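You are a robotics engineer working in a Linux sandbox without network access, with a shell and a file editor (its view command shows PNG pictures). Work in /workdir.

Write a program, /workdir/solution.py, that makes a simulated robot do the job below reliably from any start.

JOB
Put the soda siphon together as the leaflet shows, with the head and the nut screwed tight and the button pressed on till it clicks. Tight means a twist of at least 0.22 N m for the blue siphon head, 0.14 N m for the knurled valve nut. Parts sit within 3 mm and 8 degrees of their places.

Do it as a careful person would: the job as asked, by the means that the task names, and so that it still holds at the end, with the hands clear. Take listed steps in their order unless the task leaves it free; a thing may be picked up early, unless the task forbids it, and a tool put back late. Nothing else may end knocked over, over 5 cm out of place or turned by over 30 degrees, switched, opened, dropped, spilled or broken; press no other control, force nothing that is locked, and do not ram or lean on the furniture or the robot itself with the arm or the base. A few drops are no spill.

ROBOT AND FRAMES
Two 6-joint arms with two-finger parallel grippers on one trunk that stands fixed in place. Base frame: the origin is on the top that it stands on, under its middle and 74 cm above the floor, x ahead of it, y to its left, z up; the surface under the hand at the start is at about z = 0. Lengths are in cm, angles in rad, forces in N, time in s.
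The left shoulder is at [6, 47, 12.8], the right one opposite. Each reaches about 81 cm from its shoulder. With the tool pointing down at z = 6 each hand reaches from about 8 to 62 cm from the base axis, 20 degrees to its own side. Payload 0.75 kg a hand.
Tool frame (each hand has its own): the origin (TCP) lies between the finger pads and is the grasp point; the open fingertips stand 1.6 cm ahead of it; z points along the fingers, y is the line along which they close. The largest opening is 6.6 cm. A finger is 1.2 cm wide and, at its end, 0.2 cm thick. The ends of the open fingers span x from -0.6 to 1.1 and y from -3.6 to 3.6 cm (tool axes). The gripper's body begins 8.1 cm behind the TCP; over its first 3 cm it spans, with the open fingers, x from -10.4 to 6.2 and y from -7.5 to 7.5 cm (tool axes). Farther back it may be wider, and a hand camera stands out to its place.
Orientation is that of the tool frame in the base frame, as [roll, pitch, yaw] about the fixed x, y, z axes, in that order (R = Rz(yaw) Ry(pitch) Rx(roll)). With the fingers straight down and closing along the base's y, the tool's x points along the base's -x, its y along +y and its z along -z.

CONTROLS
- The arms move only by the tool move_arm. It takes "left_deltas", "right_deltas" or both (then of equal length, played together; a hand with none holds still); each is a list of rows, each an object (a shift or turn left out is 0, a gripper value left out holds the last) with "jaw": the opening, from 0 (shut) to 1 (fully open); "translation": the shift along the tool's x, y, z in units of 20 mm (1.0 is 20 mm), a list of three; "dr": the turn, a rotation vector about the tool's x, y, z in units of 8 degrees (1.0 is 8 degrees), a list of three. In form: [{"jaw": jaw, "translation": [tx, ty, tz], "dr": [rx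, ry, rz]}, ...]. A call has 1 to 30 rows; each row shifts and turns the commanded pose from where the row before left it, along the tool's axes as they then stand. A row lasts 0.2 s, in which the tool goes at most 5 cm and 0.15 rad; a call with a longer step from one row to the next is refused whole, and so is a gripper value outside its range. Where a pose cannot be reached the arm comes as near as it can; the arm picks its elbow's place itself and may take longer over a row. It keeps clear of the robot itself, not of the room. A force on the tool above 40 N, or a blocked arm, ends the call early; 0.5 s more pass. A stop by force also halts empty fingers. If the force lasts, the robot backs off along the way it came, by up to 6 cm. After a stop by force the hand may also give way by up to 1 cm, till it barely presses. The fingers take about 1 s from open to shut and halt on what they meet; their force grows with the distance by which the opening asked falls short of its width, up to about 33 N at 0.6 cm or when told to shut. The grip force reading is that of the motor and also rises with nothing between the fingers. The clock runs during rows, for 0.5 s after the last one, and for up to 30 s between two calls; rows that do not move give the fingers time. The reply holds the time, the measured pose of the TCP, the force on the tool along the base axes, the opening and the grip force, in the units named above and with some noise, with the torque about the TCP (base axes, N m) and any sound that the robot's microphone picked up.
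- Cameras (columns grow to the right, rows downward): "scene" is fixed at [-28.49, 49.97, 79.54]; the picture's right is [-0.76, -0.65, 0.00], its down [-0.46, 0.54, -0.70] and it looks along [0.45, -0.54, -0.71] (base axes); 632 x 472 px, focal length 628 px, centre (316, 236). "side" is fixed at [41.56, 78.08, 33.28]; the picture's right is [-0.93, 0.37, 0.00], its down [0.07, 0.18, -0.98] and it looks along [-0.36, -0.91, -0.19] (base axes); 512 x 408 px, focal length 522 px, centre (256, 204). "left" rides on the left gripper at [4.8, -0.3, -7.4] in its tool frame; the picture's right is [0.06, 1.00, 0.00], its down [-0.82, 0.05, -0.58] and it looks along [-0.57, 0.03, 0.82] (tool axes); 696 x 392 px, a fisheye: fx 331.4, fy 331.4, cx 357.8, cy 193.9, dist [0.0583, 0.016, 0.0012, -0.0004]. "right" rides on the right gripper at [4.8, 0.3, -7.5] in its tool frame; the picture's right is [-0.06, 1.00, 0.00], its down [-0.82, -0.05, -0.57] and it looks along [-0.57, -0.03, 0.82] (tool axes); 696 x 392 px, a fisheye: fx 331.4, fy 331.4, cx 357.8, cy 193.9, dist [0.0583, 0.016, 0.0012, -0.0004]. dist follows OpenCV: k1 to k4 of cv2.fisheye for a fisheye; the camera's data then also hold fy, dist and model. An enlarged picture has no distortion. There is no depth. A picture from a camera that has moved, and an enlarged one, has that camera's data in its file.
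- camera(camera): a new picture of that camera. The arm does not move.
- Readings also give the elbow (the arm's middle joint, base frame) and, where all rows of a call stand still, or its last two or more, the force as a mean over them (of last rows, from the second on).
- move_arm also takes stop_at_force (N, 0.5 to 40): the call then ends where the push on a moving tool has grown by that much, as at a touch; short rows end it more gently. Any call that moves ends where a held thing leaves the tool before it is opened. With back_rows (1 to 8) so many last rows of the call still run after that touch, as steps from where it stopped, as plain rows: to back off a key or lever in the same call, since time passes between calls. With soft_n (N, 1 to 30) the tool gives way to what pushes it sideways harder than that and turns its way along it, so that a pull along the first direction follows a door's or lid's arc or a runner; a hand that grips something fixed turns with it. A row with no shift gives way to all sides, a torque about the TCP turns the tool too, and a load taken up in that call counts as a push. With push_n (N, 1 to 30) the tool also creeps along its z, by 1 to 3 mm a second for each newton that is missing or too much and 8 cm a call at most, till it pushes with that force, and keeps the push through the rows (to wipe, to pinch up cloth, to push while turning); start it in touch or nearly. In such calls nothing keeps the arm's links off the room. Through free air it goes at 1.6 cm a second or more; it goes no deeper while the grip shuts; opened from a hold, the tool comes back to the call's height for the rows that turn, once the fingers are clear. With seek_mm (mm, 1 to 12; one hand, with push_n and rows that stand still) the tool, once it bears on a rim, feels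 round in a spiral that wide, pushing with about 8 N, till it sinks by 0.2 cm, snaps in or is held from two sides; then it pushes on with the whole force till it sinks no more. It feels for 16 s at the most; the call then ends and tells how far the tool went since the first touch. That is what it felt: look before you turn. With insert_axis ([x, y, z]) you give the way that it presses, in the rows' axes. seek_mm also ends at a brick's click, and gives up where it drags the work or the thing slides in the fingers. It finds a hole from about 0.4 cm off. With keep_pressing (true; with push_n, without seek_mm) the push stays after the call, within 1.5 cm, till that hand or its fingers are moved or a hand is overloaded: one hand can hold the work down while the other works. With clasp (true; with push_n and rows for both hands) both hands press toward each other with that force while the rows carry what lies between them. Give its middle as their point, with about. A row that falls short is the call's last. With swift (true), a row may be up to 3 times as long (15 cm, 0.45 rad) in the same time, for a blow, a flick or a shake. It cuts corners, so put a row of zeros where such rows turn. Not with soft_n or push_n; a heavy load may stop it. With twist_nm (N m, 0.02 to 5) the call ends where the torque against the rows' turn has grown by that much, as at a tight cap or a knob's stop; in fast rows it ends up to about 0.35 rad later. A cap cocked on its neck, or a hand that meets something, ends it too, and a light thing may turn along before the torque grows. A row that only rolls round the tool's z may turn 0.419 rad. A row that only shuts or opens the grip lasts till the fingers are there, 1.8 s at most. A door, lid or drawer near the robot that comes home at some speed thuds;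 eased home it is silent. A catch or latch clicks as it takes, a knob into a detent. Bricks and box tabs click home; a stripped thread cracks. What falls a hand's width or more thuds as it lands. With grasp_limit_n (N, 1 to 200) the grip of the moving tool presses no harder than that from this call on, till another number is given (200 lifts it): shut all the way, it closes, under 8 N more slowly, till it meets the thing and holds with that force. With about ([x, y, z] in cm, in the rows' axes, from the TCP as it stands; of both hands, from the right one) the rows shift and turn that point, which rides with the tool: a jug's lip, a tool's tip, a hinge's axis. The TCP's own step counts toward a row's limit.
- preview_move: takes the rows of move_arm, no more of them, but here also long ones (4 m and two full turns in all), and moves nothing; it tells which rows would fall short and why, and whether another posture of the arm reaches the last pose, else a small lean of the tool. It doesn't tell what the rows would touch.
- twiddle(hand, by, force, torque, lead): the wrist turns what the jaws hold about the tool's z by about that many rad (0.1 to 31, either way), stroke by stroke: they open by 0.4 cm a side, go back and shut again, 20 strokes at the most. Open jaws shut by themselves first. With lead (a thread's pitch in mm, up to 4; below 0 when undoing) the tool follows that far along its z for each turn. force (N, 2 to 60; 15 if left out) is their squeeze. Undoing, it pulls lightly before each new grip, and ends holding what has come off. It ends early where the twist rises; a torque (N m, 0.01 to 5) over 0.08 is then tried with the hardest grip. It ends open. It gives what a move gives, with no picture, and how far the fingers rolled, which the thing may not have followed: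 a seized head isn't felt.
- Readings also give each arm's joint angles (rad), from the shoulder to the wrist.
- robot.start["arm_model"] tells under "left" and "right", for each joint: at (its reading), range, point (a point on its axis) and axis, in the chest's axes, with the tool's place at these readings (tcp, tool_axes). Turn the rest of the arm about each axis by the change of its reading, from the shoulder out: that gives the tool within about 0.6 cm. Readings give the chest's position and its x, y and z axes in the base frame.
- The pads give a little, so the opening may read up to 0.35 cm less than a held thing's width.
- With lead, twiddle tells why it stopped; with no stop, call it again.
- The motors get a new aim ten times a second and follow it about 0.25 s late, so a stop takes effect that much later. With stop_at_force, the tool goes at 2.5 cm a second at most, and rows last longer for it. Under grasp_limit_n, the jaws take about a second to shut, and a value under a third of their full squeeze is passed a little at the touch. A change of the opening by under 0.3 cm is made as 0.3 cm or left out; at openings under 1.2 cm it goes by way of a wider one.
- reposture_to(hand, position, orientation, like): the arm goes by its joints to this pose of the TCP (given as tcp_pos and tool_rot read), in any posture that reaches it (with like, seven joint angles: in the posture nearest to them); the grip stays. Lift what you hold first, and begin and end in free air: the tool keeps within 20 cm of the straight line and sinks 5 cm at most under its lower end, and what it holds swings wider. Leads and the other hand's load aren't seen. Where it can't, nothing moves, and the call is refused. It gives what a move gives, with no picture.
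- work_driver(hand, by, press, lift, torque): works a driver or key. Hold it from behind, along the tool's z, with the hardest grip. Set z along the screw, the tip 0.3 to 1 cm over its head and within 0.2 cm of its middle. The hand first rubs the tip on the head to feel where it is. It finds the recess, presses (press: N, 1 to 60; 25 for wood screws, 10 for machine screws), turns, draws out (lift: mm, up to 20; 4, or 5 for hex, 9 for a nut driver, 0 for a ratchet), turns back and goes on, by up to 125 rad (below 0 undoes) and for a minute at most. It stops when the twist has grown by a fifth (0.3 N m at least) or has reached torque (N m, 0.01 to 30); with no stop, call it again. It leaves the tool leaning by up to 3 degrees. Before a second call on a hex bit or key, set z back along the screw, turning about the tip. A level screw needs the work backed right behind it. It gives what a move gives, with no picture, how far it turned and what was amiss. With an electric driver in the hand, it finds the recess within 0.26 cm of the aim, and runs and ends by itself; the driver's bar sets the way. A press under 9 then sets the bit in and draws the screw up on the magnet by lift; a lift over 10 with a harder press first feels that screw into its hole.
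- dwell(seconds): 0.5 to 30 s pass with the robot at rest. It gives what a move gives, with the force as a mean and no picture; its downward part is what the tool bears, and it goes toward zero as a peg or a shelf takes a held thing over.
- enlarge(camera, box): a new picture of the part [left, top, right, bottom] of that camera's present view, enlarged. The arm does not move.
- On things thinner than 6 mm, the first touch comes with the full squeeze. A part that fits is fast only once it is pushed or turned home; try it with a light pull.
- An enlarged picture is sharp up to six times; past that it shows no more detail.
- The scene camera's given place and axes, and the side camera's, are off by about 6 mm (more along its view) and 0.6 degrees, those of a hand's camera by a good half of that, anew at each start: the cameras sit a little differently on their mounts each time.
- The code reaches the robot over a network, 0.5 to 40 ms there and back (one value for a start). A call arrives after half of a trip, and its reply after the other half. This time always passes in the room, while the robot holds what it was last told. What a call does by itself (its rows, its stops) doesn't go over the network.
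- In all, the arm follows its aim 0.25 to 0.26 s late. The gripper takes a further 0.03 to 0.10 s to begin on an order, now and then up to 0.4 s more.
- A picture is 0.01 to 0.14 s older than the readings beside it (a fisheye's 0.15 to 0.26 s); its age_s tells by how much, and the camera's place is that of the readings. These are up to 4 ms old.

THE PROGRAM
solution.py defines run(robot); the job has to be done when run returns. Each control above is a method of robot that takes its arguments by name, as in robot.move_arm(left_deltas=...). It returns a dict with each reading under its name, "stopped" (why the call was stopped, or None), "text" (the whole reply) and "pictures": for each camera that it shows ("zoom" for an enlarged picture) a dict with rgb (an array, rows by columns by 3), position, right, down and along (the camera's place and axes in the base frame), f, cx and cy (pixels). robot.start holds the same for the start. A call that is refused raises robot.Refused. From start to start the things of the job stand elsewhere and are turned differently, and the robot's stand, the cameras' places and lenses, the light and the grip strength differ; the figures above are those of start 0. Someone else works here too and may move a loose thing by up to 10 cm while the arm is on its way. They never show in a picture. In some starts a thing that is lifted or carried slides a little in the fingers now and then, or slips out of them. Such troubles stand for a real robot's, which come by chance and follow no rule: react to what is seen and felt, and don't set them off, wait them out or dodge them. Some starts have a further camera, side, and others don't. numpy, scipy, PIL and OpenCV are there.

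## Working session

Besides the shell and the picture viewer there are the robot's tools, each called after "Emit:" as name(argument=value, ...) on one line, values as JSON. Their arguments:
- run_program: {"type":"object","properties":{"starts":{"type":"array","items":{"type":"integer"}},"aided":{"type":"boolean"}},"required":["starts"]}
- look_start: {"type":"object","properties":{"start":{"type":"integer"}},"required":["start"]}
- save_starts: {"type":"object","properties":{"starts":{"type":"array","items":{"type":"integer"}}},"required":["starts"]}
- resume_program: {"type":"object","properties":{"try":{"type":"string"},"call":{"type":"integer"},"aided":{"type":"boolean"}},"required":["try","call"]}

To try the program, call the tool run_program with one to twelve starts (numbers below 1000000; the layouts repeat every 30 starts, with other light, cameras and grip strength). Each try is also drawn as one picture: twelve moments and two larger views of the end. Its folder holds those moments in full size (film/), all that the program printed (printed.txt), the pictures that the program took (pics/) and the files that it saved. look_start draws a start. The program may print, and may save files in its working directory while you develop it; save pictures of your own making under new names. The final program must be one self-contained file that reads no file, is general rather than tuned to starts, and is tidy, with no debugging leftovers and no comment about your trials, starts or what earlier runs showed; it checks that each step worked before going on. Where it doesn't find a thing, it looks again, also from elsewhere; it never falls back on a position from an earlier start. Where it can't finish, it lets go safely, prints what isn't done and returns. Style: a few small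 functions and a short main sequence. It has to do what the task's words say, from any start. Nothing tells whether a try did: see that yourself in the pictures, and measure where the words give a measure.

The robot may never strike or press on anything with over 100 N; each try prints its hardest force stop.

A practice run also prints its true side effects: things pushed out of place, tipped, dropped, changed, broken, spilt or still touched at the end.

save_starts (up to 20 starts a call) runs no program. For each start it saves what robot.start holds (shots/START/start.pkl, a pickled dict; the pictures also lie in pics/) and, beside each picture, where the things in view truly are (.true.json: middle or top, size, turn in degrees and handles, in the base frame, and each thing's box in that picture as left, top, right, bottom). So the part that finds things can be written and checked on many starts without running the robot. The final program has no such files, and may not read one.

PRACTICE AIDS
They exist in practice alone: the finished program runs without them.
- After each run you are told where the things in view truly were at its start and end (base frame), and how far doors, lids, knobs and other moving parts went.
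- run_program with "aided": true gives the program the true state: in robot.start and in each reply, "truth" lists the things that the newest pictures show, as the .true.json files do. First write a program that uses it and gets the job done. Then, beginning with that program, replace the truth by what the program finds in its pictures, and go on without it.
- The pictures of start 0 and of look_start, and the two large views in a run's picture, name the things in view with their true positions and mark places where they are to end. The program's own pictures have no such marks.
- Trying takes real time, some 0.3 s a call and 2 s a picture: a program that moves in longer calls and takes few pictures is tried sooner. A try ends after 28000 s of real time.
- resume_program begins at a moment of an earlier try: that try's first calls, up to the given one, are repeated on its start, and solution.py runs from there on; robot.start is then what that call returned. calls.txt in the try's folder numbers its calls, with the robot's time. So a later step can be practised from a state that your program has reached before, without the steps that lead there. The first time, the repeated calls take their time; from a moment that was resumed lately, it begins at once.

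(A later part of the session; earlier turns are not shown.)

```bash
cd /workdir && cat src/08_*.py src/10_*.py
```

```text
# ---------------------------------------------------------------- looking, picking up and putting down

SEATS = {"bottle": 0.0, "tube": 1.5, "seal": 17.95, "head": 16.0, "pin": 20.2, "nut": 21.4, "button": 23.87}
GRIP_HEIGHT = {"bottle": 16.2, "tube": 17.45, "seal": 0.72, "head": 1.35, "pin": 3.7, "nut": 1.1, "button": 0.95}
GRIP_WIDTH = {"bottle": 3.5, "tube": 1.2, "seal": 2.6, "head": 4.8, "pin": 0.6, "nut": 3.1, "button": 2.6}
PADS = np.array([0.0, 0.0, 1.0])  # where a part is gripped, tool frame
BLOCK_TOP = 4.0
IN_BLOCK = {"tube": 0.4, "pin": BLOCK_TOP}  # heights at which these stand in their block
LYING = {"tube": (1.51, 0.5), "seal": (1.57, 1.5), "head": (1.83, 3.1), "pin": (1.57, 0.56), "nut": (1.57, 1.56),
         "button": (1.57, 1.3)}  # tilt, and height of the underside's middle
TABLE = Plan(0.5, (-10, -42), (46, 42))
COLOURS = {"tube": "pale", "seal": "red", "head": "blue", "pin": "brass", "nut": "pale", "button": "red"}


class Bench:
    """The two arms, and what is known of the things on the table."""

    def __init__(self, robot):
        self.arms = [Arm(robot, side) for side in SHOULDER]
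        self.main, self.helper = self.arms
        self.fixtures = np.vstack([MAST, PLINTHS])
        self.parts = {}
        self.spout = None  # the way it points, once the head is on
        self.rise = 0.0  # how much higher than it should be the main hand feels the stack
        self.slack = 0.0  # by how much the things are taken to be larger
        self.misses = []  # the last grips that came to nothing: side, place, tool's axes

    def other(self, arm):
        return self.arms[1 - self.arms.index(arm)]

    def imagined(self, without=None, slack=0.0):
        """A copy to plan with, that lacks a part or takes all things to be larger."""
        trial = copy.copy(self)
        trial.parts = {name: part for name, part in self.parts.items() if name != without}
        trial.slack += slack
        return trial

    def balls(self, without=None):
        balls = [part.balls() for name, part in self.parts.items() if name != without]
        return np.vstack([self.fixtures, *balls]) + [0, 0, 0, self.slack]

    def back_off(self, arm):
        """Takes a hand straight out from among things: up with a part in it, otherwise back along the fingers."""
        (p, R), balls = forward(arm.side, arm.goal), self.balls()
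        if clearance(arm, arm.goal, balls, arm.held) < 0.3:
            ends = p + np.arange(22)[:, None] * (-R[:, 2] if arm.held is None else UP)
            gaps = [clearance(arm, inverse(arm.side, end, R), balls, arm.held) for end in ends]
            arm.line(ends[np.argmax(np.minimum(gaps, 1.0))], speed=6)

    def move(self, arm, p, R, speed):
        self.back_off(arm)
        path = route(arm, p, R, np.vstack([self.balls(), arm_balls(self.other(arm))]), speed)
        if path is None:
            raise Trouble(f"the {arm.side} arm has no clear way to {np.round(p, 1)}")
        arm.follow(path)

    def park(self, arm):
        if np.abs(arm.goal - PARK).max() > 0.01:
            self.move(arm, *forward(arm.side, PARK), 14)

    def travel(self, arm, p, R, speed=14):
        self.park(self.other(arm))
        self.move(arm, p, R, speed)
        arm.reposture(arm.aim)


def sweep(arm, aside):
    """Pictures of the table from high up, with the joints in widely different postures."""
    views = []
    for q in SURVEY + [aside, 0, 0, 0, 0, 0]:
        arm.follow(arm.swing_path(arm.goal, q))
        arm.send([arm.aim])
        views.append(arm.look())
    arm.follow(arm.swing_path(arm.goal, PARK))
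    learn_colours(arm, views)
    return views


def locate(bench, views):
    """Notes roughly where all things are; tells whether the views show them all. The pin shares a block with the
    tube, and blue right by the head is not the bottle's foot."""
    bench.parts, bench.fixtures = {}, np.vstack([MAST, PLINTHS, leaflet_balls(views)])
    for name, looks in LOOKS.items():
        places = [place for place in open_places(bench, views, name, looks, TABLE)
                  if (name != "pin" or apart(place, bench.parts["tube"].p) < 8.5)
                  and (name != "bottle" or apart(place, bench.parts["head"].p) > 8.0)]
        if not places:
            return False
        bench.parts[name] = Part(name, at_height(places[0], IN_BLOCK.get(name, 0.0)))
    bench.fixtures = np.vstack([bench.fixtures, block_balls(bench.parts["tube"].p, bench.parts["pin"].p)])
    return True


def survey(bench):
    """Calibrates both arms, finds all things roughly, and makes the arm nearer to the dip tube the main one."""
    views = []
    for arm in bench.arms:
        arm.reposture(arm.aim)
        arm.follow(arm.swing_path(arm.goal, PARK))
    for aside in (0.0, -0.12, -0.24):
        views += [view for arm in bench.arms for view in sweep(arm, aside)]
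        if calibrate(bench.arms, views) and locate(bench, views):
            bench.main = min(bench.arms, key=lambda arm: apart(SHOULDER[arm.side], bench.parts["tube"].p))
            bench.helper = bench.other(bench.main)
            bench.main.wall, bench.helper.wall = np.inf, table_end(views, bench.helper.side)
            return
    raise Trouble("the things on the table can't be made out")


def open_places(bench, views, name, looks, plan):
    """The likeliest places of a part where nothing else stands, and something bears it; the best first."""
    others = [(part.middle, part.shape.radius + SHAPES[name].radius)
              for part in bench.parts.values() if part.name != name]

    def solid(point, share):
        middles, radii = bench.fixtures[:, :3], bench.fixtures[:, 3]
        return point[2] < 0 or np.any(np.linalg.norm(middles - point, axis=1) < share * radii)

    return [place for place, likeness in likely_places(views, looks, plan, 6)
            if likeness > 0.01 and all(apart(place, middle) > 0.8 * room for middle, room in others)
            and solid(place - UP, 1.2) and not solid(place + UP, 0.8)]


def resting_poses(part, place):
    """The ways in which a part may stand or lie at a place; the first is the usual one."""
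    name, on_block = part.name, part.name in IN_BLOCK and place[2] > 3
    if on_block or name != "tube":
        yield Part(name, at_height(place, IN_BLOCK[name] if on_block else 0.0), layers=part.layers)
    if name in ("nut", "button"):
        yield Part(name, at_height(place, part.height), -UP)
    if name in LYING and not (on_block and name == "tube"):
        tilt, z = LYING[name]
        for heading in np.arange(12) * np.pi / 6:
            axis = about_z(heading) @ about_y(tilt) @ UP
            foot = place - (0.92 if name == "tube" else 0.42) * part.height * axis
            yield Part(name, at_height(foot, z + BLOCK_TOP * on_block), axis)


def toppled(part):
    return part.name == "bottle" and part.lying


def focus(part):
    """The point to enlarge round, and how widely."""
    if toppled(part):
        return part.at(11.0), 20.0
    if part.name in ("bottle", "tube"):
        return part.at(part.height - 1.5), 7.0
    return part.middle, 2.5 + 1.3 * max(part.height, 2 * part.shape.radius)


def refit(view, part, blockers, shift=0.5, swivel=0.1):
    """Fits a part that rests somewhere near where it is thought to."""
    freedom = loose([shift, shift, 0.1], [0.03, 0.03, swivel]) if part.lying else loose([shift, shift, 0.04])
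    return fit(view, part, freedom, blockers, focus(part)[0])


def confirmed(view, part, least_quality):
    """Whether a fitted part is really there, by its edges and its colour."""
    if part.quality < least_quality or part.name not in COLOURS:
        return part.quality >= least_quality
    inside = [part.at(z) + 0.7 * r * circle(part.axis, 6) for r, z in part.shape.corners if r > 0]
    tinted = np.dstack([colour(view, COLOURS[part.name]), np.ones(view.rgb.shape[:2], np.float32)])
    tint, shown = view.sample(tinted, np.array(inside)).sum(axis=(0, 1))
    return tint > 0.35 * shown


def find_spout(view, part):
    """The way the head's spout points: that in which the picture is the most like steel."""
    ways = circle(part.axis, 72)
    lines = np.array([part.spout_line(way) for way in ways])
    steel = view.sample(colour(view, "pale") * view.arm.unhidden, lines).mean(axis=1) * (lines[..., 2].min(axis=1) > 0)
    return ways[np.argmax(ndimage.gaussian_filter1d(steel, 1.5, mode="wrap"))]


def viewpoint(bench, name, point, wanted_distance, wanted_swivel):
    """A hand and a pose from which it looks down for a part at a point, as nearly as wanted as there is room for.
    A hand with a part in it does the looking itself, and keeps that part above the point."""
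    options, balls, others = [], bench.balls(), bench.balls(without=name)
    arms = [arm for arm in bench.arms if arm.held is not None] or bench.arms
    for arm, swivel, lean, distance in itertools.product(arms, np.arange(-3, 4) * 0.8, (0, -0.4, 0.4), (11, 16, 22)):
        R = pointing(bearing(point - SHOULDER[arm.side]) + swivel, lean)
        p = point - R @ [-0.2 * distance, 0, distance]
        sight = segment_distance(others[:, :3], p + R @ [4.8, 0, -7.4], point) - others[:, 3]
        hidden = (sight < 1.5) & (np.hypot(*(others[:, :2] - point[:2]).T) > 5)
        low = arm.held is not None and arm.held.moved(R, p).lowest < point[2] + 3
        if not low and not hidden.any() and clearance(arm, posture(arm.side, p, R), balls) > 2:
            effort = (abs(swivel - wanted_swivel) / 2 + abs(distance - wanted_distance) / 10 + 2 * abs(lean)
                      + max(apart(point, SHOULDER[arm.side]) - 45, 0) / 5 + 0.5 * (arm is bench.helper))
            options.append((effort, arm, p, R))
    return min(options, key=lambda option: option[0])[1:] if options else None


def identify(bench, view, guesses):
    """The best of the guesses at a part, fitted to a view; None unless it is really there, clear of the other parts."""
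    others = [part for name, part in bench.parts.items() if name != guesses[0].name]
    fits = [refit(view, guess, [Fingers(view.arm), *others], 0.7, 0.2) for guess in guesses]
    log("find", guesses[0].name, P.n, guesses[0].p, [(float(round(f.quality, 2)), float(round(f.tilt, 1))) for f in sorted(fits, key=lambda f: -f.quality)[:3]])
    best = max(fits, key=lambda part: part.quality + 0.05 * (part.tilt < 0.5))
    taken = any(np.linalg.norm(other.middle - best.middle) < 1.0 for other in others)
    return best if confirmed(view, best, 0.5 if best.lying else 0.4) and not taken else None


def candidates(bench, name, views, looks, plan, count):
    """For each of the likeliest places of a part, the ways in which it may rest there."""
    poses = [resting_poses(bench.parts[name], place) for place in open_places(bench, views, name, looks, plan)[:count]]
    fallen = fallen_bottle(views, plan) if name == "bottle" else []
    return [[bottle] for bottle in fallen] + [list(ways) for ways in poses]


def guesses_near(bench, name, point, view):
    """Ways for a part to rest at a point, and then at the places round about that the view suggests."""
    yield list(resting_poses(bench.parts[name], point))
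    for z in (BLOCK_TOP, 0.0) if name == "pin" else (0.0,):
        yield from candidates(bench, name, [view], CLOSE_LOOKS[name], Plan(0.4, point[:2] - 14, point[:2] + 14, z), 2)


def look_for(bench, name, point):
    """Looks closely at a point and round about it; returns the part as it stands or lies there, or None."""
    for wanted in ((11, 0.0), (22, 1.6), (16, -1.6)):
        standpoint = viewpoint(bench, name, point, *wanted)
        if standpoint is None:
            break
        arm = standpoint[0]
        bench.travel(*standpoint)
        wide = arm.look()
        for guesses in guesses_near(bench, name, point, wide):
            part = identify(bench, arm.zoom(*focus(guesses[0])), guesses)
            if part:
                log("found", name, part.p, part.axis, round(part.quality, 2), terr(part))
                if "head" in part.layers:
                    bench.spout = find_spout(wide, part)
                    part.spout = bench.spout if name == "head" else None
                return part
    return None


def overview(bench):
    """New pictures of the whole table, by the empty hands, from above the highest stack."""
    views = []
    for arm, q in itertools.product(bench.arms, SURVEY):
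        if arm.held is None:
            bench.travel(arm, *stance_pose(arm.side, raised(arm.side, stance(arm.side, *forward(arm.side, q)), 31)))
            views.append(arm.look())
    return views


def search_points(bench, name):
    """Where to look for a part: at its last place, and then wherever new pictures of the whole table suggest."""
    yield focus(bench.parts[name])[0]
    for guesses in candidates(bench, name, overview(bench), FALLEN_LOOKS[name], TABLE, 3):
        yield focus(guesses[0])[0]


def find(bench, name):
    """Notes where a part is now, and returns it."""
    for point in search_points(bench, name):
        part = look_for(bench, name, point)
        if part is not None:
            bench.parts[name] = part
            return part
    raise Trouble(f"the {name} is not to be found")


def grip_pose(part, heading, lean=0.0, lower=0.0):
    """The tool's pose for taking a part, if need be that much nearer to its foot than usual."""
    R, point = pointing(heading, lean), part.at(GRIP_HEIGHT[part.name] - lower)
    dip = 0.6 * np.cos(lean) + max(0.85 * np.sin(lean), -0.6 * np.sin(lean))  # of the fingertips below that point
    z = max(point[2] + (dip - 0.6) * (part.tilt < 0.5), BLOCK_TOP * (part.lowest > 3) + dip + 0.12)
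    return at_height(point, z) - R @ PADS, R


def righting_leans(part):
    """As far as the tool can lean either way at a part on the table."""
    return (-0.72, 0.92) if part.name == "head" else (-0.7, 0.85)


def standoff(part):
    """From how far back along the fingers a part is approached."""
    return 8.5 if part.name == "head" else 5.0


def lift(part):
    """How far a part is raised to get it off the table or out of its block."""
    return (15.0 if toppled(part) else 6.5 if part.name == "tube" else 3.0) * UP


def best_heading(bench, arm, part, lean, lower=0.0):
    """The heading in which the arm best takes a part at this lean; None if there is no room for any."""
    outward, balls, options = bearing(part.p - SHOULDER[arm.side]), bench.balls(without=part.name), []
    if part.lying:
        footward = lean in righting_leans(part) or toppled(part)
        headings = [bearing(part.axis) + turn for turn in (0, np.pi) if not footward or lean * np.cos(turn) <= 0]
    else:
        headings = [heading for heading in outward + np.arange(-18, 19) * np.pi / 20
                    if part.spout is None or abs(pointing(heading)[:, 1] @ part.spout) < 0.4]
    for heading in headings:
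        p, R = grip_pose(part, heading, lean, lower)
        gap = np.inf
        for shift in (0, lift(part), -standoff(part) / 2 * R[:, 2], -standoff(part) * R[:, 2]):
            if gap > 0.35:
                gap = min(gap, clearance(arm, posture(arm.side, p + shift, R, part.name == "bottle"), balls))
        missed = any(side == arm.side and apart(place, p) < 1 and np.abs(axes - R).max() < 0.25
                     for side, place, axes in bench.misses)
        if gap > 0.35 and not missed:
            options.append((min(gap, 2.5) - 0.3 * abs(wrap(heading - outward)), heading))
    return max(options)[1] if options else None


def in_hand(part, p, R):
    return part.moved(R.T, -R.T @ p)


def lifted(part, p, R):
    """How a part is in the hand once it is off the table: a fallen bottle hangs upright by then."""
    if toppled(part):
        part = Part("bottle", p + R @ PADS - (GRIP_HEIGHT["bottle"] + 0.5) * UP, layers=part.layers)
    return in_hand(part, p, R)


def upright_lean(held):
    """The lean of the tool at which the part in it is upright."""
    return np.arctan2(-held.axis[0], -held.axis[2])


def grip(arm, part, p, R):
    arm.line(p, R, speed=4)
    arm.settle(0.1, 3)
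    show(arm, "at grip")
    arm.squeeze = 12 if part.name == "seal" or toppled(part) else 200
    if arm.jaws(0) > GRIP_WIDTH[part.name] + 0.45:  # fingertips that rub on the table are held back
        arm.line(arm.pose[0] + 0.12 * UP, speed=4)
        arm.jaws(0)
    if abs(arm.opening - GRIP_WIDTH[part.name]) > 0.45:
        raise Trouble(f"the fingers missed the {part.name}")
    show(arm, "gripped")
    held = in_hand(part, *arm.pose)
    arm.held = held.moved(np.eye(3), [0, -held.at(held.polar(PADS)[1])[1], 0])


def pick(bench, arm, name, heading, lean, lower=0.0):
    """Takes a part up, looking at it again on the way down."""
    part = seen = bench.parts[name]
    p, R = grip_pose(part, heading, lean, lower)
    bench.travel(arm, p - standoff(part) * R[:, 2], R)
    for last in (False, True):
        point, span = focus(seen)
        view = arm.zoom(point - lower * seen.axis, span)
        seen = refit(view, seen.moved(np.eye(3), (part.p - seen.p) * UP), [Fingers(arm)], 0.4)
        log("pick", name, P.n, arm.side, round(heading, 2), lean, seen.p, seen.p - part.p, round(seen.quality, 2), terr(seen))
        if not confirmed(view, seen, 0.3 if name == "bottle" else 0.4):
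            raise Trouble(f"the {name} is no longer where it was")
        swivel = wrap(bearing(seen.axis) - bearing(part.axis)) if part.lying else 0
        p, R = grip_pose(seen, heading + swivel, lean, lower)
        if not last:
            arm.line(p - standoff(part) / 2 * R[:, 2], R, speed=6)
            arm.send([arm.aim])
    bench.misses = bench.misses[-1:] + [(arm.side, p, R)]
    grip(arm, seen, p, R)
    bench.misses = []
    arm.load, arm.source = 5.5 if name == "bottle" else 0.0, (bench.parts.pop(name).moved(np.eye(3), seen.p - part.p), R)
    arm.line(p + lift(part), speed=4)
    if toppled(part):  # the light grip has let it swing
        arm.squeeze, arm.held = 200, lifted(part, p, R)
        arm.jaws(0)
        arm.source = settled(arm.carried), R
    show(arm, "lifted")


def let_go(arm, back):
    """Opens the hand where it is, and draws it back along the fingers."""
    arm.ease_off()
    arm.held = None
    arm.jaws(OPEN)
    p, R = arm.pose
    arm.line(p - back * R[:, 2])


def settled(part):
    """The part as it comes to rest when let go on the table."""
    if part.tilt > 0.5:
        return part
    spout = None if part.spout is None else unit(part.spout * [1, 1, 0])
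    return Part(part.name, at_height(part.p, IN_BLOCK.get(part.name, 0.0)), UP, part.layers, spout)


def put(bench, arm, p, R):
    held = arm.held
    bench.travel(arm, p + lift(held.moved(R, p)), R, speed=10)
    arm.line(p + 0.5 * UP, speed=4)
    arm.load = 0.0
    arm.press(7, p[2] - 0.1)
    show(arm, "put")
    bench.parts[held.name] = settled(arm.carried)
    let_go(arm, standoff(held))


def put_back(bench, arm):
    part, R = arm.source
    put(bench, arm, part.p - R @ arm.held.p, R)


def holds(part):
    """The ways to take a part to move it: the tool's lean and, for a fallen tube, how far down its shaft."""
    if part.tilt < 0.5 or toppled(part):
        return [(lean,) for lean in (0, 0.3, -0.3, 0.55, -0.55)]
    leans = righting_leans(part) + ((0, 0.35, -0.35, 0.65, -0.65) if part.lying else ())
    return [(lean,) for lean in leans] + [(0, 8.0), (0, 15.5)] * (part.name == "tube")


def fitting_holds(part):
    """The ways to take a part to fit it. The parts from the block are not stood up on the table first."""
    if part.tilt < 0.5:
        return [(0,)]
    return [righting_leans(part)[1:]] if part.name in IN_BLOCK else []


def takeable(bench, part, arms, ways):
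    return any(best_heading(bench, arm, part, *hold) is not None for hold in ways for arm in arms)


def accessible(bench, part):
    """Whether some hand gets at a part; a part that stands in the block is left to the main hand."""
    if part.name in IN_BLOCK and not part.lying:
        return takeable(bench, part, [bench.main], fitting_holds(part))
    return takeable(bench, part, bench.arms, holds(part))


def within_reach(bench, bottle):
    """Whether the bottle stands where the main hand can work and turn over it."""
    farthest, reach = 41 if "tube" in bottle.layers else 35, apart(bottle.p, SHOULDER[bench.main.side])
    return not bottle.lying and 25 < reach < farthest and apart(bottle.p, (-3, 0)) > 16.5


def ready(bench, part):
    """Whether the main arm can take a part to fit it. The bottle has to be within reach instead,
    and to leave room for each other part to be taken when its turn comes."""
    if part.name != "bottle":
        return takeable(bench, part, [bench.main], fitting_holds(part))
    if not within_reach(bench, part):
        return False
    trial = bench.imagined()
    stack = trial.parts["bottle"] = Part("bottle", part.p, layers=part.layers)
    for name in [name for name in SEATS if name in trial.parts][1:]:
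        if not accessible(trial, trial.parts[name]) and accessible(trial.imagined(without="bottle"), trial.parts[name]):
            return False
        stack.layers[trial.parts.pop(name).name] = SEATS[name]
    return True


def unreadiness(bench, part):
    """0 for a part that is ready, or can be stood up, with room to spare; 0.4 if just so; otherwise 1."""
    rightable = part.lying and part.name not in IN_BLOCK and not toppled(part)
    for slack, grade in ((1.0, 0.0), (0.25, 0.4)):
        trial = bench.imagined(slack=slack)
        if ready(trial, part) or rightable and takeable(trial, part, bench.arms, holds(part)[:2]):
            return grade
    return 1.0


def spot_faults(bench, part, spots):
    """How ill each spot suits a part: by crowding, by lying off the main arm's best range, and by being far."""
    balls = bench.balls(without=part.name)
    balls = balls[balls[:, 2] - balls[:, 3] < 6]
    room = (np.linalg.norm(spots[:, None, :2] - balls[:, :2], axis=-1) - balls[:, 3]).min(axis=1)
    reach, way, middle = (np.linalg.norm((spots - point)[:, :2], axis=1)
                          for point in (SHOULDER[bench.main.side], part.p, [17, 0, 0]))
    if part.name == "bottle":
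        faults = np.maximum(11 - room, 0) + np.maximum(np.abs(reach - 31) - 3, 0) + 0.6 * np.maximum(19 - middle, 0)
        return faults + 0.05 * way + 100 * (room < 6.3)
    needed = 6.5 if part.name == "head" else 4.0
    return np.maximum(needed + 3 - room, 0) + np.maximum(np.abs(reach - 38) - 10, 0) + 0.2 * way + 100 * (room < needed)


def setting_poses(bench, arm, held, spot, lean):
    """The poses in which the arm has room to set what it holds down on a spot, at this lean."""
    balls, long = bench.balls(without=held.name), held if held.name == "tube" else None
    for swivel in sorted(np.arange(-5, 6) * 0.5, key=abs):
        R = pointing(bearing(spot - SHOULDER[arm.side]) + swivel, lean)
        turned = held.moved(R, 0)
        p = at_height(spot - turned.middle, -turned.lowest)
        if all(clearance(arm, posture(arm.side, p + shift, R, held.name == "bottle"), balls, long) > 1
               for shift in (0, 3 * UP, -standoff(held) * R[:, 2])):
            yield p, R


def passable(bench, arm, held, start, end):
    """Whether there is a way to carry a part from one pose to just over another."""
    trial = copy.copy(arm)
    trial.held, trial.goal = held, inverse(arm.side, *start)
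    p, R = end
    return route(trial, p + lift(held.moved(R, p)), R, bench.balls(without=held.name), 14) is not None


def best_move(bench, part):
    """The best way to set a part down so that it is ready, or nearer to being so: the arm, its grip and last pose.
    Where no hand has room to take the part, it cuts that fine."""
    cramped = bench.imagined(slack=0.0 if accessible(bench, part) else -0.7)
    spots = Plan(1.5, (2, -36), (28, 37)).grid.reshape(-1, 3)
    faults, best, tested = spot_faults(bench, part, spots), (np.inf,), {}
    for hold, arm in itertools.product(holds(part), bench.arms):
        heading, lean = best_heading(cramped, arm, part, *hold), hold[0]
        if heading is None:
            continue
        pose = grip_pose(part, heading, *hold)
        held, gap = lifted(part, *pose), clearance(arm, posture(arm.side, *pose), bench.balls(without=part.name))
        end_lean = np.clip(upright_lean(held), *righting_leans(part))
        lying = abs(end_lean - upright_lean(held)) > 0.25 or part.name in IN_BLOCK
        reach = np.linalg.norm((spots - SHOULDER[arm.side])[:, :2], axis=1)
        costs = faults + np.maximum(reach - 47, 0) + 3 * abs(lean) + 6 * max(1.2 - gap, 0) + 40 * lying
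        for k in np.argsort(costs)[:150]:
            if costs[k] >= best[0]:
                break
            poses = setting_poses(bench, arm, held, spots[k], lean if lying and part.lying else end_lean)
            for p, R in itertools.islice(poses, 1 + 10 * lying):
                if lying or (k, lying) not in tested:
                    tested[k, lying] = unreadiness(bench, settled(held.moved(R, p)))
                cost = costs[k] + tested[k, lying] * (20 + 20 * (apart(spots[k], part.middle) < 5))
                if cost < best[0] and passable(bench, arm, held, (pose[0] + lift(part), pose[1]), (p, R)):
                    best = cost, arm, (heading, *hold), (p, R)
    if len(best) == 1:
        raise Trouble(f"neither arm has room to move the {part.name}")
    return best[1:]


def shift(bench, part):
    """Moves a part to a better place or, where no hand gets at it, what is in the way."""
    if not accessible(bench, part):
        obstacles = [other for name, other in bench.parts.items()
                     if other is not part and name not in IN_BLOCK and "head" not in list(other.layers)[1:]
                     and accessible(bench.imagined(without=name), part) and accessible(bench, other)]
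        if obstacles:
            part = find(bench, obstacles[-1].name)
    arm, hold, pose = best_move(bench, part)
    log("move", part.name, arm.side, hold, pose[0], stance(arm.side, *pose))
    pick(bench, arm, part.name, *hold)
    put(bench, arm, *pose)


def bring(bench, name):
    """Finds a part, and moves it till it stands ready for the main arm."""
    for attempt in range(5):
        part = find(bench, name)
        if name != "bottle":
            done = ready(bench, part)
        else:
            done = within_reach(bench, part) if attempt else unreadiness(bench, part) == 0
        if done:
            return part
        shift(bench, part)
    raise Trouble(f"the {name} can't be brought to the main arm")


def fetch(bench, name):
    part = bring(bench, name)
    hold = fitting_holds(part)[0]
    pick(bench, bench.main, name, best_heading(bench, bench.main, part, *hold), *hold)



# ---------------------------------------------------------------- the job

def stand_down(bench):
    """Sets down what a hand still holds, and takes both hands away."""
    for arm in bench.arms:
        try:
            free(bench, arm)
            bench.park(arm)
        except Trouble as trouble:
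            print(trouble)


def run(robot):
    bench, undone = Bench(robot), list(SEATS)
    try:
        survey(bench)
        while undone and persist(bench, undone[0]):
            del undone[0]
    except Trouble as trouble:
        print(trouble)
    stand_down(bench)
    print("Not done: " + ", ".join(undone) if undone else "The siphon is put together.")
```

```bash
cd /workdir && cat src/01_*.py src/02_*.py src/03_*.py
```

```text
"""Assembles a soda siphon: dip tube, seal, head, valve pin, nut and button, in the leaflet's order.

Lengths are in cm, angles in rad, forces in N. Poses are (position, rotation matrix) in the base frame.
"""
import copy
import itertools

import cv2
import numpy as np
from scipy import ndimage
from scipy.spatial.transform import Rotation

UP = np.array([0.0, 0.0, 1.0])


class Trouble(Exception):
    """A step did not work out."""


# ---------------------------------------------------------------- kinematics

SHOULDER = {"left": np.array([6.0, 47.0, 12.8]), "right": np.array([6.0, -47.0, 12.8])}
HANDED = {"left": -1, "right": 1}
JOINT_LOW = np.array([-2.96, -1.75, 0.3, -2.96, -1.75, -2.96])
JOINT_HIGH = np.array([2.96, 1.17, 2.9, 2.96, 2.16, 2.96])


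def turn(vector):
    return cv2.Rodrigues(np.asarray(vector, float))[0]


def turn_vector(R):
    return Rotation.from_matrix(R).as_rotvec()


def about_y(angle):
    c, s = np.cos(angle), np.sin(angle)
    return np.array([[c, 0, s], [0, 1, 0], [-s, 0, c]])


def about_z(angle):
    c, s = np.cos(angle), np.sin(angle)
    return np.array([[c, -s, 0], [s, c, 0], [0, 0, 1]])


def unit(v):
    return v / np.linalg.norm(v, axis=-1, keepdims=True)


def wrap(angle):
    return (angle + np.pi) % (2 * np.pi) - np.pi


def bearing(v):
    return np.arctan2(v[1], v[0])


def at_height(p, z):
    return np.array([p[0], p[1], z])


def apart(a, b):
    """The distance as seen from above."""
    return np.hypot(a[0] - b[0], a[1] - b[1])


def circle(axis, count):
    """Directions evenly spread round an axis."""
    across = unit(np.cross(axis, [0.3, 0.5, 0.1]))
    return np.array([turn(axis * angle) @ across for angle in np.arange(count) * 2 * np.pi / count])


def pointing(heading, lean=0.0):
    """Fingers down, the camera looking toward `heading`; `lean` tips the fingers that way too."""
    return about_z(heading) @ about_y(np.pi - lean)


def chain(side, q):
    """The tool's pose, and a point on and the direction of each joint's axis."""
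    s, shoulder = HANDED[side], SHOULDER[side]
    waist = about_z(s * q[0])
    elbow = shoulder + waist @ about_y(q[1]) @ [6.0, 0.0, 30.0]
    forearm = waist @ about_y(q[1] + q[2])
    wrist = elbow + 30.0 * forearm[:, 2]
    rolled = forearm @ about_z(s * q[3])
    R = rolled @ about_y(q[4]) @ about_z(s * q[5])
    points = np.array([shoulder, shoulder, elbow, wrist, wrist, wrist])
    axes = np.array([s * UP, waist[:, 1], waist[:, 1], s * forearm[:, 2], rolled[:, 1], s * R[:, 2]])
    return wrist + 20.0 * R[:, 2], R, points, axes


def forward(side, q):
    return chain(side, q)[:2]


def jacobian(side, q, point=None):
    """The shift of a point on the tool (the TCP if left out) and the tool's turn, for each joint."""
    p, _, points, axes = chain(side, q)
    return np.hstack([np.cross(axes, (p if point is None else point) - points), axes]).T


def inverse(side, p, R, near=None):
    """The joint angles for a pose, with the wrist as in `near`; None where the arm is too short."""
    s, upper, crook = HANDED[side], np.hypot(6.0, 30.0), np.arctan2(6.0, 30.0)
    w = p - 20.0 * R[:, 2] - SHOULDER[side]
    cosine = (w @ w - upper ** 2 - 900.0) / (60.0 * upper)
    if abs(cosine) > 1:
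        return None
    bend = np.arccos(cosine)
    lift = np.arctan2(np.hypot(w[0], w[1]), w[2]) - np.arctan2(30 * np.sin(bend), upper + 30 * cosine) - crook
    M = (about_z(bearing(w)) @ about_y(lift + bend + crook)).T @ R
    q = np.array([s * bearing(w), lift, bend + crook, s * np.arctan2(M[1, 2], M[0, 2]),
                  np.arccos(np.clip(M[2, 2], -1, 1)), s * np.arctan2(M[2, 1], -M[2, 0])])
    if abs(wrap(q[3] - (0.0 if near is None else near[3]))) > np.pi / 2:
        q[3:] = wrap(q[3] + np.pi), -q[4], wrap(q[5] + np.pi)
    return q


def within_limits(q, margin=0.0):
    return q is not None and bool(np.all(q > JOINT_LOW + margin) and np.all(q < JOINT_HIGH - margin))


def least_bend(heavy):
    """How far the elbow stays bent: in a straighter arm, the joints' friction reads as a large force."""
    return 1.1 if heavy else 0.85


def posture(side, p, R, heavy=False):
    """The joint angles for a pose, if the wrist and the elbow are well bent."""
    q = inverse(side, p, R)
    return q if within_limits(q, 0.04) and q[4] > 0.3 and q[2] > least_bend(heavy) else None


def stance(side, p, R):
    """A pose with the fingers closing level, as bearing and distance from the shoulder, height, swivel and lean."""
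    out, heading = p - SHOULDER[side], bearing(R[:, 1]) - np.pi / 2
    lean = np.arctan2(R[:2, 2] @ [np.cos(heading), np.sin(heading)], -R[2, 2])
    return np.array([bearing(out), np.hypot(out[0], out[1]), p[2], wrap(heading - bearing(out)), lean])


def stance_pose(side, numbers):
    direction, distance, z, swivel, lean = numbers
    return at_height(SHOULDER[side], z) + distance * about_z(direction)[:, 0], pointing(direction + swivel, lean)


def gravity_torque(side, q):
    _, R, points, axes = chain(side, q)
    weights = [(7.85, (points[1] + points[2]) / 2, 1), (7.85, (points[2] + points[3]) / 2, 2),
               (8.8, points[3] + R @ [-1.0, 0.0, 8.0], 5)]
    torque = np.zeros(6)
    for weight, centre, last in weights:
        arms = np.cross(centre - points[:last + 1], -UP)
        torque[:last + 1] += weight * np.sum(arms * axes[:last + 1], axis=1) / 100
    return torque


def eased(steps):
    """Fractions of a move, row by row, that start and end slowly; `steps` rows would do at full speed."""
    n = int(np.ceil(steps)) + (3 if steps > 1 else 1)
    speed = np.minimum(np.minimum(np.arange(1, n + 1) / 2, np.arange(n, 0, -1) / 3), 1.0)
    return np.cumsum(speed) / speed.sum()


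# ---------------------------------------------------------------- the arms

OPEN = 6.6
STIFFNESS = np.array([43.0, 265.0, 227.0, 10.0, 37.0, 10.4])  # of the joints, N m / rad
FIRMNESS = 22.0  # of a hand that presses down, N / cm


class Arm:
    """One arm. Joint angles and poses are the true ones: the readings plus the calibrated offsets."""

    def __init__(self, robot, side):
        self.robot, self.side = robot, side
        self.offsets = np.zeros(6)
        self.mount = np.zeros(6)  # the camera's shift and turn on its mount, tool axes
        self.way = np.zeros(6)  # which way each joint last went
        self.held = None  # the part in the hand, in the tool's frame
        self.source = None  # where that part was taken from, and how the tool was turned there
        self.load = 0.0  # the downward force on the hand
        self.squeeze = 200  # the most that the fingers may press with
        self.wall = 57.0  # how far out to its side there is room
        self.heard = ""
        self.note(robot.start)
        self.goal = self.q
        self.aim = self.q  # what the motors are told

    def note(self, reply):
        self.reply = reply
        R = Rotation.from_euler("xyz", reply[self.side + "_tool_rot"]).as_matrix()
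        near = np.delete(reply[self.side + "_joint angles"], 2)
        self.read = inverse(self.side, np.array(reply[self.side + "_tcp_pos"]), R, near)
        if self.read is None or np.abs(self.read - near).max() > 0.02:
            self.read = near
        self.opening = reply[self.side + "_opening"]
        self.strain = np.linalg.norm(reply[self.side + "_force"])
        self.torque = -R[:, 2] @ reply[self.side + "_moment"]
        self.heard += reply.get("heard") or ""

    def order(self, control, **arguments):
        try:
            self.note(control(**arguments))
        except self.robot.Refused as refusal:
            raise Trouble(f"the {self.side} arm refused a move: {refusal}") from None

    @property
    def q(self):
        return self.read + self.offsets

    @property
    def pose(self):
        return forward(self.side, self.q)

    @property
    def push(self):
        """The force with which the hand presses down, going by how far it stays above its goal."""
        return FIRMNESS * (self.pose[0][2] - forward(self.side, self.goal)[0][2])

    @property
    def carried(self):
        """The part in the hand, in the base frame."""
        return self.held.moved(*self.pose[::-1])

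    def recalibrate(self, offsets, mount):
        self.aim, self.goal = self.aim + offsets - self.offsets, self.goal + offsets - self.offsets
        self.offsets, self.mount = offsets, mount

    def lag(self, q, push=0.0):
        """How far the aim has to lie beyond a joint's goal: against sag or for a push, and against friction each way."""
        g = gravity_torque(self.side, q)
        carried = jacobian(self.side, q)[2] * (self.load - push) / 100 / STIFFNESS
        sag = np.array([0, -2.8 * g[1] - 2, -7, 0, -6 * g[4], 0]) / 1000 + carried
        return sag, np.array([3.5, 9.5 + abs(g[1]), 8.5, 3, 5, 3.5]) / 1000

    def reposture(self, aim):
        """Tells the motors an absolute aim, which makes it known again after a stop."""
        p, R = forward(self.side, aim - self.offsets)
        self.order(self.robot.reposture_to, hand=self.side, position=p.tolist(),
                   orientation=Rotation.from_matrix(R).as_euler("xyz").tolist(),
                   like=np.insert(aim - self.offsets, 2, 0.0).tolist())
        self.aim = aim

    def rows(self, aims):
        """The rows of move_arm that lead through these aims."""
        rows, (p0, R0) = [], forward(self.side, self.aim - self.offsets)
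        for aim in aims:
            p1, R1 = forward(self.side, aim - self.offsets)
            rows.append({"translation": (R0.T @ (p1 - p0) / 2).tolist(),
                         "dr": (np.degrees(turn_vector(R0.T @ R1)) / 8).tolist()})
            p0, R0 = p1, R1
        return rows

    def send(self, aims, width=None):
        """Moves through the aims, a row each, or more where a row would be too long."""
        steps, aims = zip([self.aim, *aims], aims), []
        for a, b in steps:
            (p0, R0), (p1, R1) = forward(self.side, a - self.offsets), forward(self.side, b - self.offsets)
            count = int(max(np.linalg.norm(p1 - p0) / 4.5, np.linalg.norm(turn_vector(R0.T @ R1)) / 0.144)) + 1
            aims.extend(np.linspace(a, b, count + 1)[1:])
        for first in range(0, len(aims), 30):
            part = aims[first:first + 30]
            rows = self.rows(part)
            if width is not None:
                rows[0]["jaw"] = float(np.clip(width / OPEN, 0, 1))
            self.order(self.robot.move_arm, grasp_limit_n=self.squeeze, **{self.side + "_deltas": rows})
            self.aim = part[-1]
            if self.reply["stopped"]:
                self.aim = self.goal = self.q
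                raise Trouble(f"the {self.side} arm was stopped: {self.reply['stopped']}")

    def follow(self, path, width=None):
        """Goes along a path of joint angles, leading each joint by its lag."""
        aims, turned_at = [], self.q
        for q in path:
            ahead = q - turned_at
            self.way = np.where(np.abs(ahead) > 0.0015, np.sign(ahead), self.way)
            turned_at = np.where(ahead * self.way > 0, q, turned_at)
            sag, friction = self.lag(q)
            aims.append(q + sag + self.way * friction)
        self.goal = path[-1]
        self.send(aims, width)

    def swing_path(self, start, end, pace=1.0):
        reach = np.linalg.norm(forward(self.side, end)[0] - forward(self.side, start)[0])
        change = np.abs(end - start)
        steps = max(reach / 2.5, (change[0] + abs(sum((end - start)[[1, 2, 4]])) + change[3] + change[5]) / 0.115,
                    change[:3].max() / 0.055) / pace
        return [start + (end - start) * f for f in eased(steps)]

    def line_path(self, start, p, R, speed=8.0):
        """A straight way for the tool, at `speed` cm/s; None if the joints don't allow it."""
        p0, R0 = forward(self.side, start)
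        swivel = turn_vector(R0.T @ R)
        path = [start]
        for f in eased(max(np.linalg.norm(p - p0) / (0.2 * speed), np.linalg.norm(swivel) / 0.1)):
            q = inverse(self.side, p0 + (p - p0) * f, R0 @ turn(swivel * f), path[-1])
            if not within_limits(q, -0.03) or np.abs(q - path[-1]).max() > 0.5:
                return None
            path.append(q)
        return path[1:]

    def line(self, p, R=None, speed=8.0, width=None):
        path = self.line_path(self.goal, p, forward(self.side, self.goal)[1] if R is None else R, speed)
        if path is None:
            raise Trouble(f"the {self.side} arm can't reach {np.round(p, 1)}")
        self.follow(path, width)

    def settle(self, tolerance=0.04, tries=6):
        """Nudges the joints that friction has left off their goal, till the tool is within the tolerance."""
        for _ in range(tries):
            miss = self.goal - self.q
            twist = jacobian(self.side, self.q) @ miss
            if np.linalg.norm(twist[:3]) < tolerance and np.linalg.norm(twist[3:]) < max(0.012, tolerance / 10):
                break
            sag, friction = self.lag(self.goal)
            now, off = self.aim - self.q, np.abs(miss) > 0.0009
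            edge = sag + 0.8 * np.sign(miss) * friction
            lead = np.where(miss > 0, np.maximum(now, edge), np.minimum(now, edge))
            aim = np.where(off, self.goal + np.clip(lead, sag - 3 * friction, sag + 3 * friction), self.aim)
            self.way = np.where(off, np.sign(miss), self.way)
            self.send([(self.aim + aim) / 2, aim])
        return np.linalg.norm(forward(self.side, self.goal)[0] - self.pose[0])

    def press(self, force, floor=0.0):
        """Goes straight down till the hand stands and bears this force; False if the TCP gets to the floor first."""
        p, sunk = forward(self.side, self.goal)[0], 0.0
        for _ in range(30):
            z = self.pose[0][2]
            if z < floor:
                break
            if sunk < 0.1 and self.push > force - 1.5 or self.strain > 35:
                return True
            p = p - np.clip((force - self.push) / FIRMNESS, 0.1, 0.4) * UP
            self.line(p, speed=4)
            sunk = z - self.pose[0][2]
            log(f"[{P.n}] press {force} z {self.pose[0][2]:.2f} e {self.pose[0] - p} push {self.push:.0f} F {self.reply[self.side + '_force']}")
        return False

    def bear_down(self, force, path):
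        """Pushes down with a force all along a path. Only the elbow is led against its friction, so that the hand
        does not pull sideways."""
        self.goal, self.way = path[-1], np.eye(6)[2]
        lags = [self.lag(q, force) for q in path]
        self.send([q + sag + self.way * friction for q, (sag, friction) in zip(path, lags)])

    def shove(self, force):
        """Pushes on what the hand bears on with this force, till it sinks no more."""
        for _ in range(5):
            z = self.pose[0][2]
            self.bear_down(force, [self.q] * 2)
            log(f"[{P.n}] shove {force} p {self.pose[0]} F {self.reply[self.side + '_force']}")
            if self.pose[0][2] > z - 0.08:
                break

    def ease_off(self):
        """Takes the push and the twist off the hand, where it is."""
        self.load, self.goal = 0.0, self.q
        self.send([self.goal + self.lag(self.goal)[0]])

    def jaws(self, width):
        """Opens or shuts the fingers to a width, waits for them, and returns the opening."""
        self.send([self.aim] * 4, width)
        return self.opening

    def look(self):
        self.wide = View(self.robot.camera(camera=self.side)["pictures"][self.side], self)
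        return self.wide

    def zoom(self, point, span):
        """An enlarged picture that shows a ball `span` wide round a point."""
        lens = self.wide
        lens.read = self.read
        lens.place(self.offsets, self.mount)
        (u, v), (height, width) = lens.project(point), lens.rgb.shape[:2]
        half = np.clip(lens.focal[0] * span / 2 / np.linalg.norm(point - lens.c), height / 12, height / 2)
        u, v = np.clip(u, half, width - half), np.clip(v, half, height - half)
        box = [int(np.ceil(u - half)), int(np.ceil(v - half)), int(u + half), int(v + half)]
        return View(self.robot.enlarge(camera=self.side, box=box)["pictures"]["zoom"], self)


# ---------------------------------------------------------------- pictures

class View:
    """A picture and the true pose of its camera."""

    def __init__(self, picture, arm=None):
        self.picture, self.arm, self.rgb = picture, arm, np.asarray(picture["rgb"])
        self.fisheye = picture.get("model") == "fisheye"
        self.focal = np.array([picture["f"], picture.get("fy", picture["f"])])
        self.middle = np.array([picture["cx"], picture["cy"]])
        u, _, vt = np.linalg.svd(np.array([picture["right"], picture["down"], picture["along"]]).T)
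        self.c, self.R = np.array(picture["position"], float), u @ vt
        if arm is not None:
            self.read = arm.read
            p, R = forward(arm.side, arm.read)
            self.on_tool = R.T @ (self.c - p), R.T @ self.R
            self.place(arm.offsets, arm.mount)

    def place(self, offsets, mount):
        self.q = self.read + offsets
        self.tool = p, R = forward(self.arm.side, self.q)
        self.c, self.R = p + R @ (self.on_tool[0] + mount[:3]), R @ turn(mount[3:]) @ self.on_tool[1]

    def unsquash(self, point, way, share):
        """Makes up for a thing at this point being squashed one way to a share of its width."""
        squash = np.eye(3) - (1 - share) * np.outer(way, way)
        self.c, self.R = point + np.linalg.solve(squash, self.c - point), squash @ self.R

    def stretch(self, angle):
        k, a2 = self.picture["dist"], angle * angle
        return 1 + a2 * (k[0] + a2 * (k[1] + a2 * (k[2] + a2 * k[3])))

    def project(self, points):
        X = (np.asarray(points) - self.c) @ self.R
        if self.fisheye:
            radius = np.hypot(X[..., 0], X[..., 1]) + 1e-9
            angle = np.minimum(np.arctan2(radius, X[..., 2]), 1.6)
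            scale = angle * self.stretch(angle) / radius
        else:
            scale = 1 / np.maximum(X[..., 2], 1e-3)
        return self.middle + self.focal * X[..., :2] * scale[..., None]

    def rays(self, pixels):
        xy = (np.asarray(pixels, float) - self.middle) / self.focal
        radius = np.linalg.norm(xy, axis=-1, keepdims=True) + 1e-9
        angle = np.arctan(radius)
        if self.fisheye:
            for _ in range(8):
                angle = radius / self.stretch(angle)
        return np.concatenate([xy / radius * np.sin(angle), np.cos(angle)], axis=-1) @ self.R.T

    def sample(self, image, points):
        """The image's values at a grid of points in space; 0 outside the picture."""
        uv = self.project(points).astype(np.float32)
        return cv2.remap(image, uv[..., 0], uv[..., 1], cv2.INTER_LINEAR)


class Plan:
    """A grid on the table, or on another level."""

    def __init__(self, cell, low=(-14.0, -48.0), high=(52.0, 48.0), z=0.0):
        self.cell, self.low, self.z = cell, np.array(low), z
        self.x, self.y = np.meshgrid(np.arange(low[0], high[0], cell), np.arange(low[1], high[1], cell))
        self.grid = np.stack([self.x, self.y, np.full_like(self.x, z)], axis=-1)

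    def points(self, cells):
        xy = self.low + np.asarray(cells, float) * self.cell
        return np.concatenate([xy, np.full_like(xy[..., :1], self.z)], axis=-1)
```

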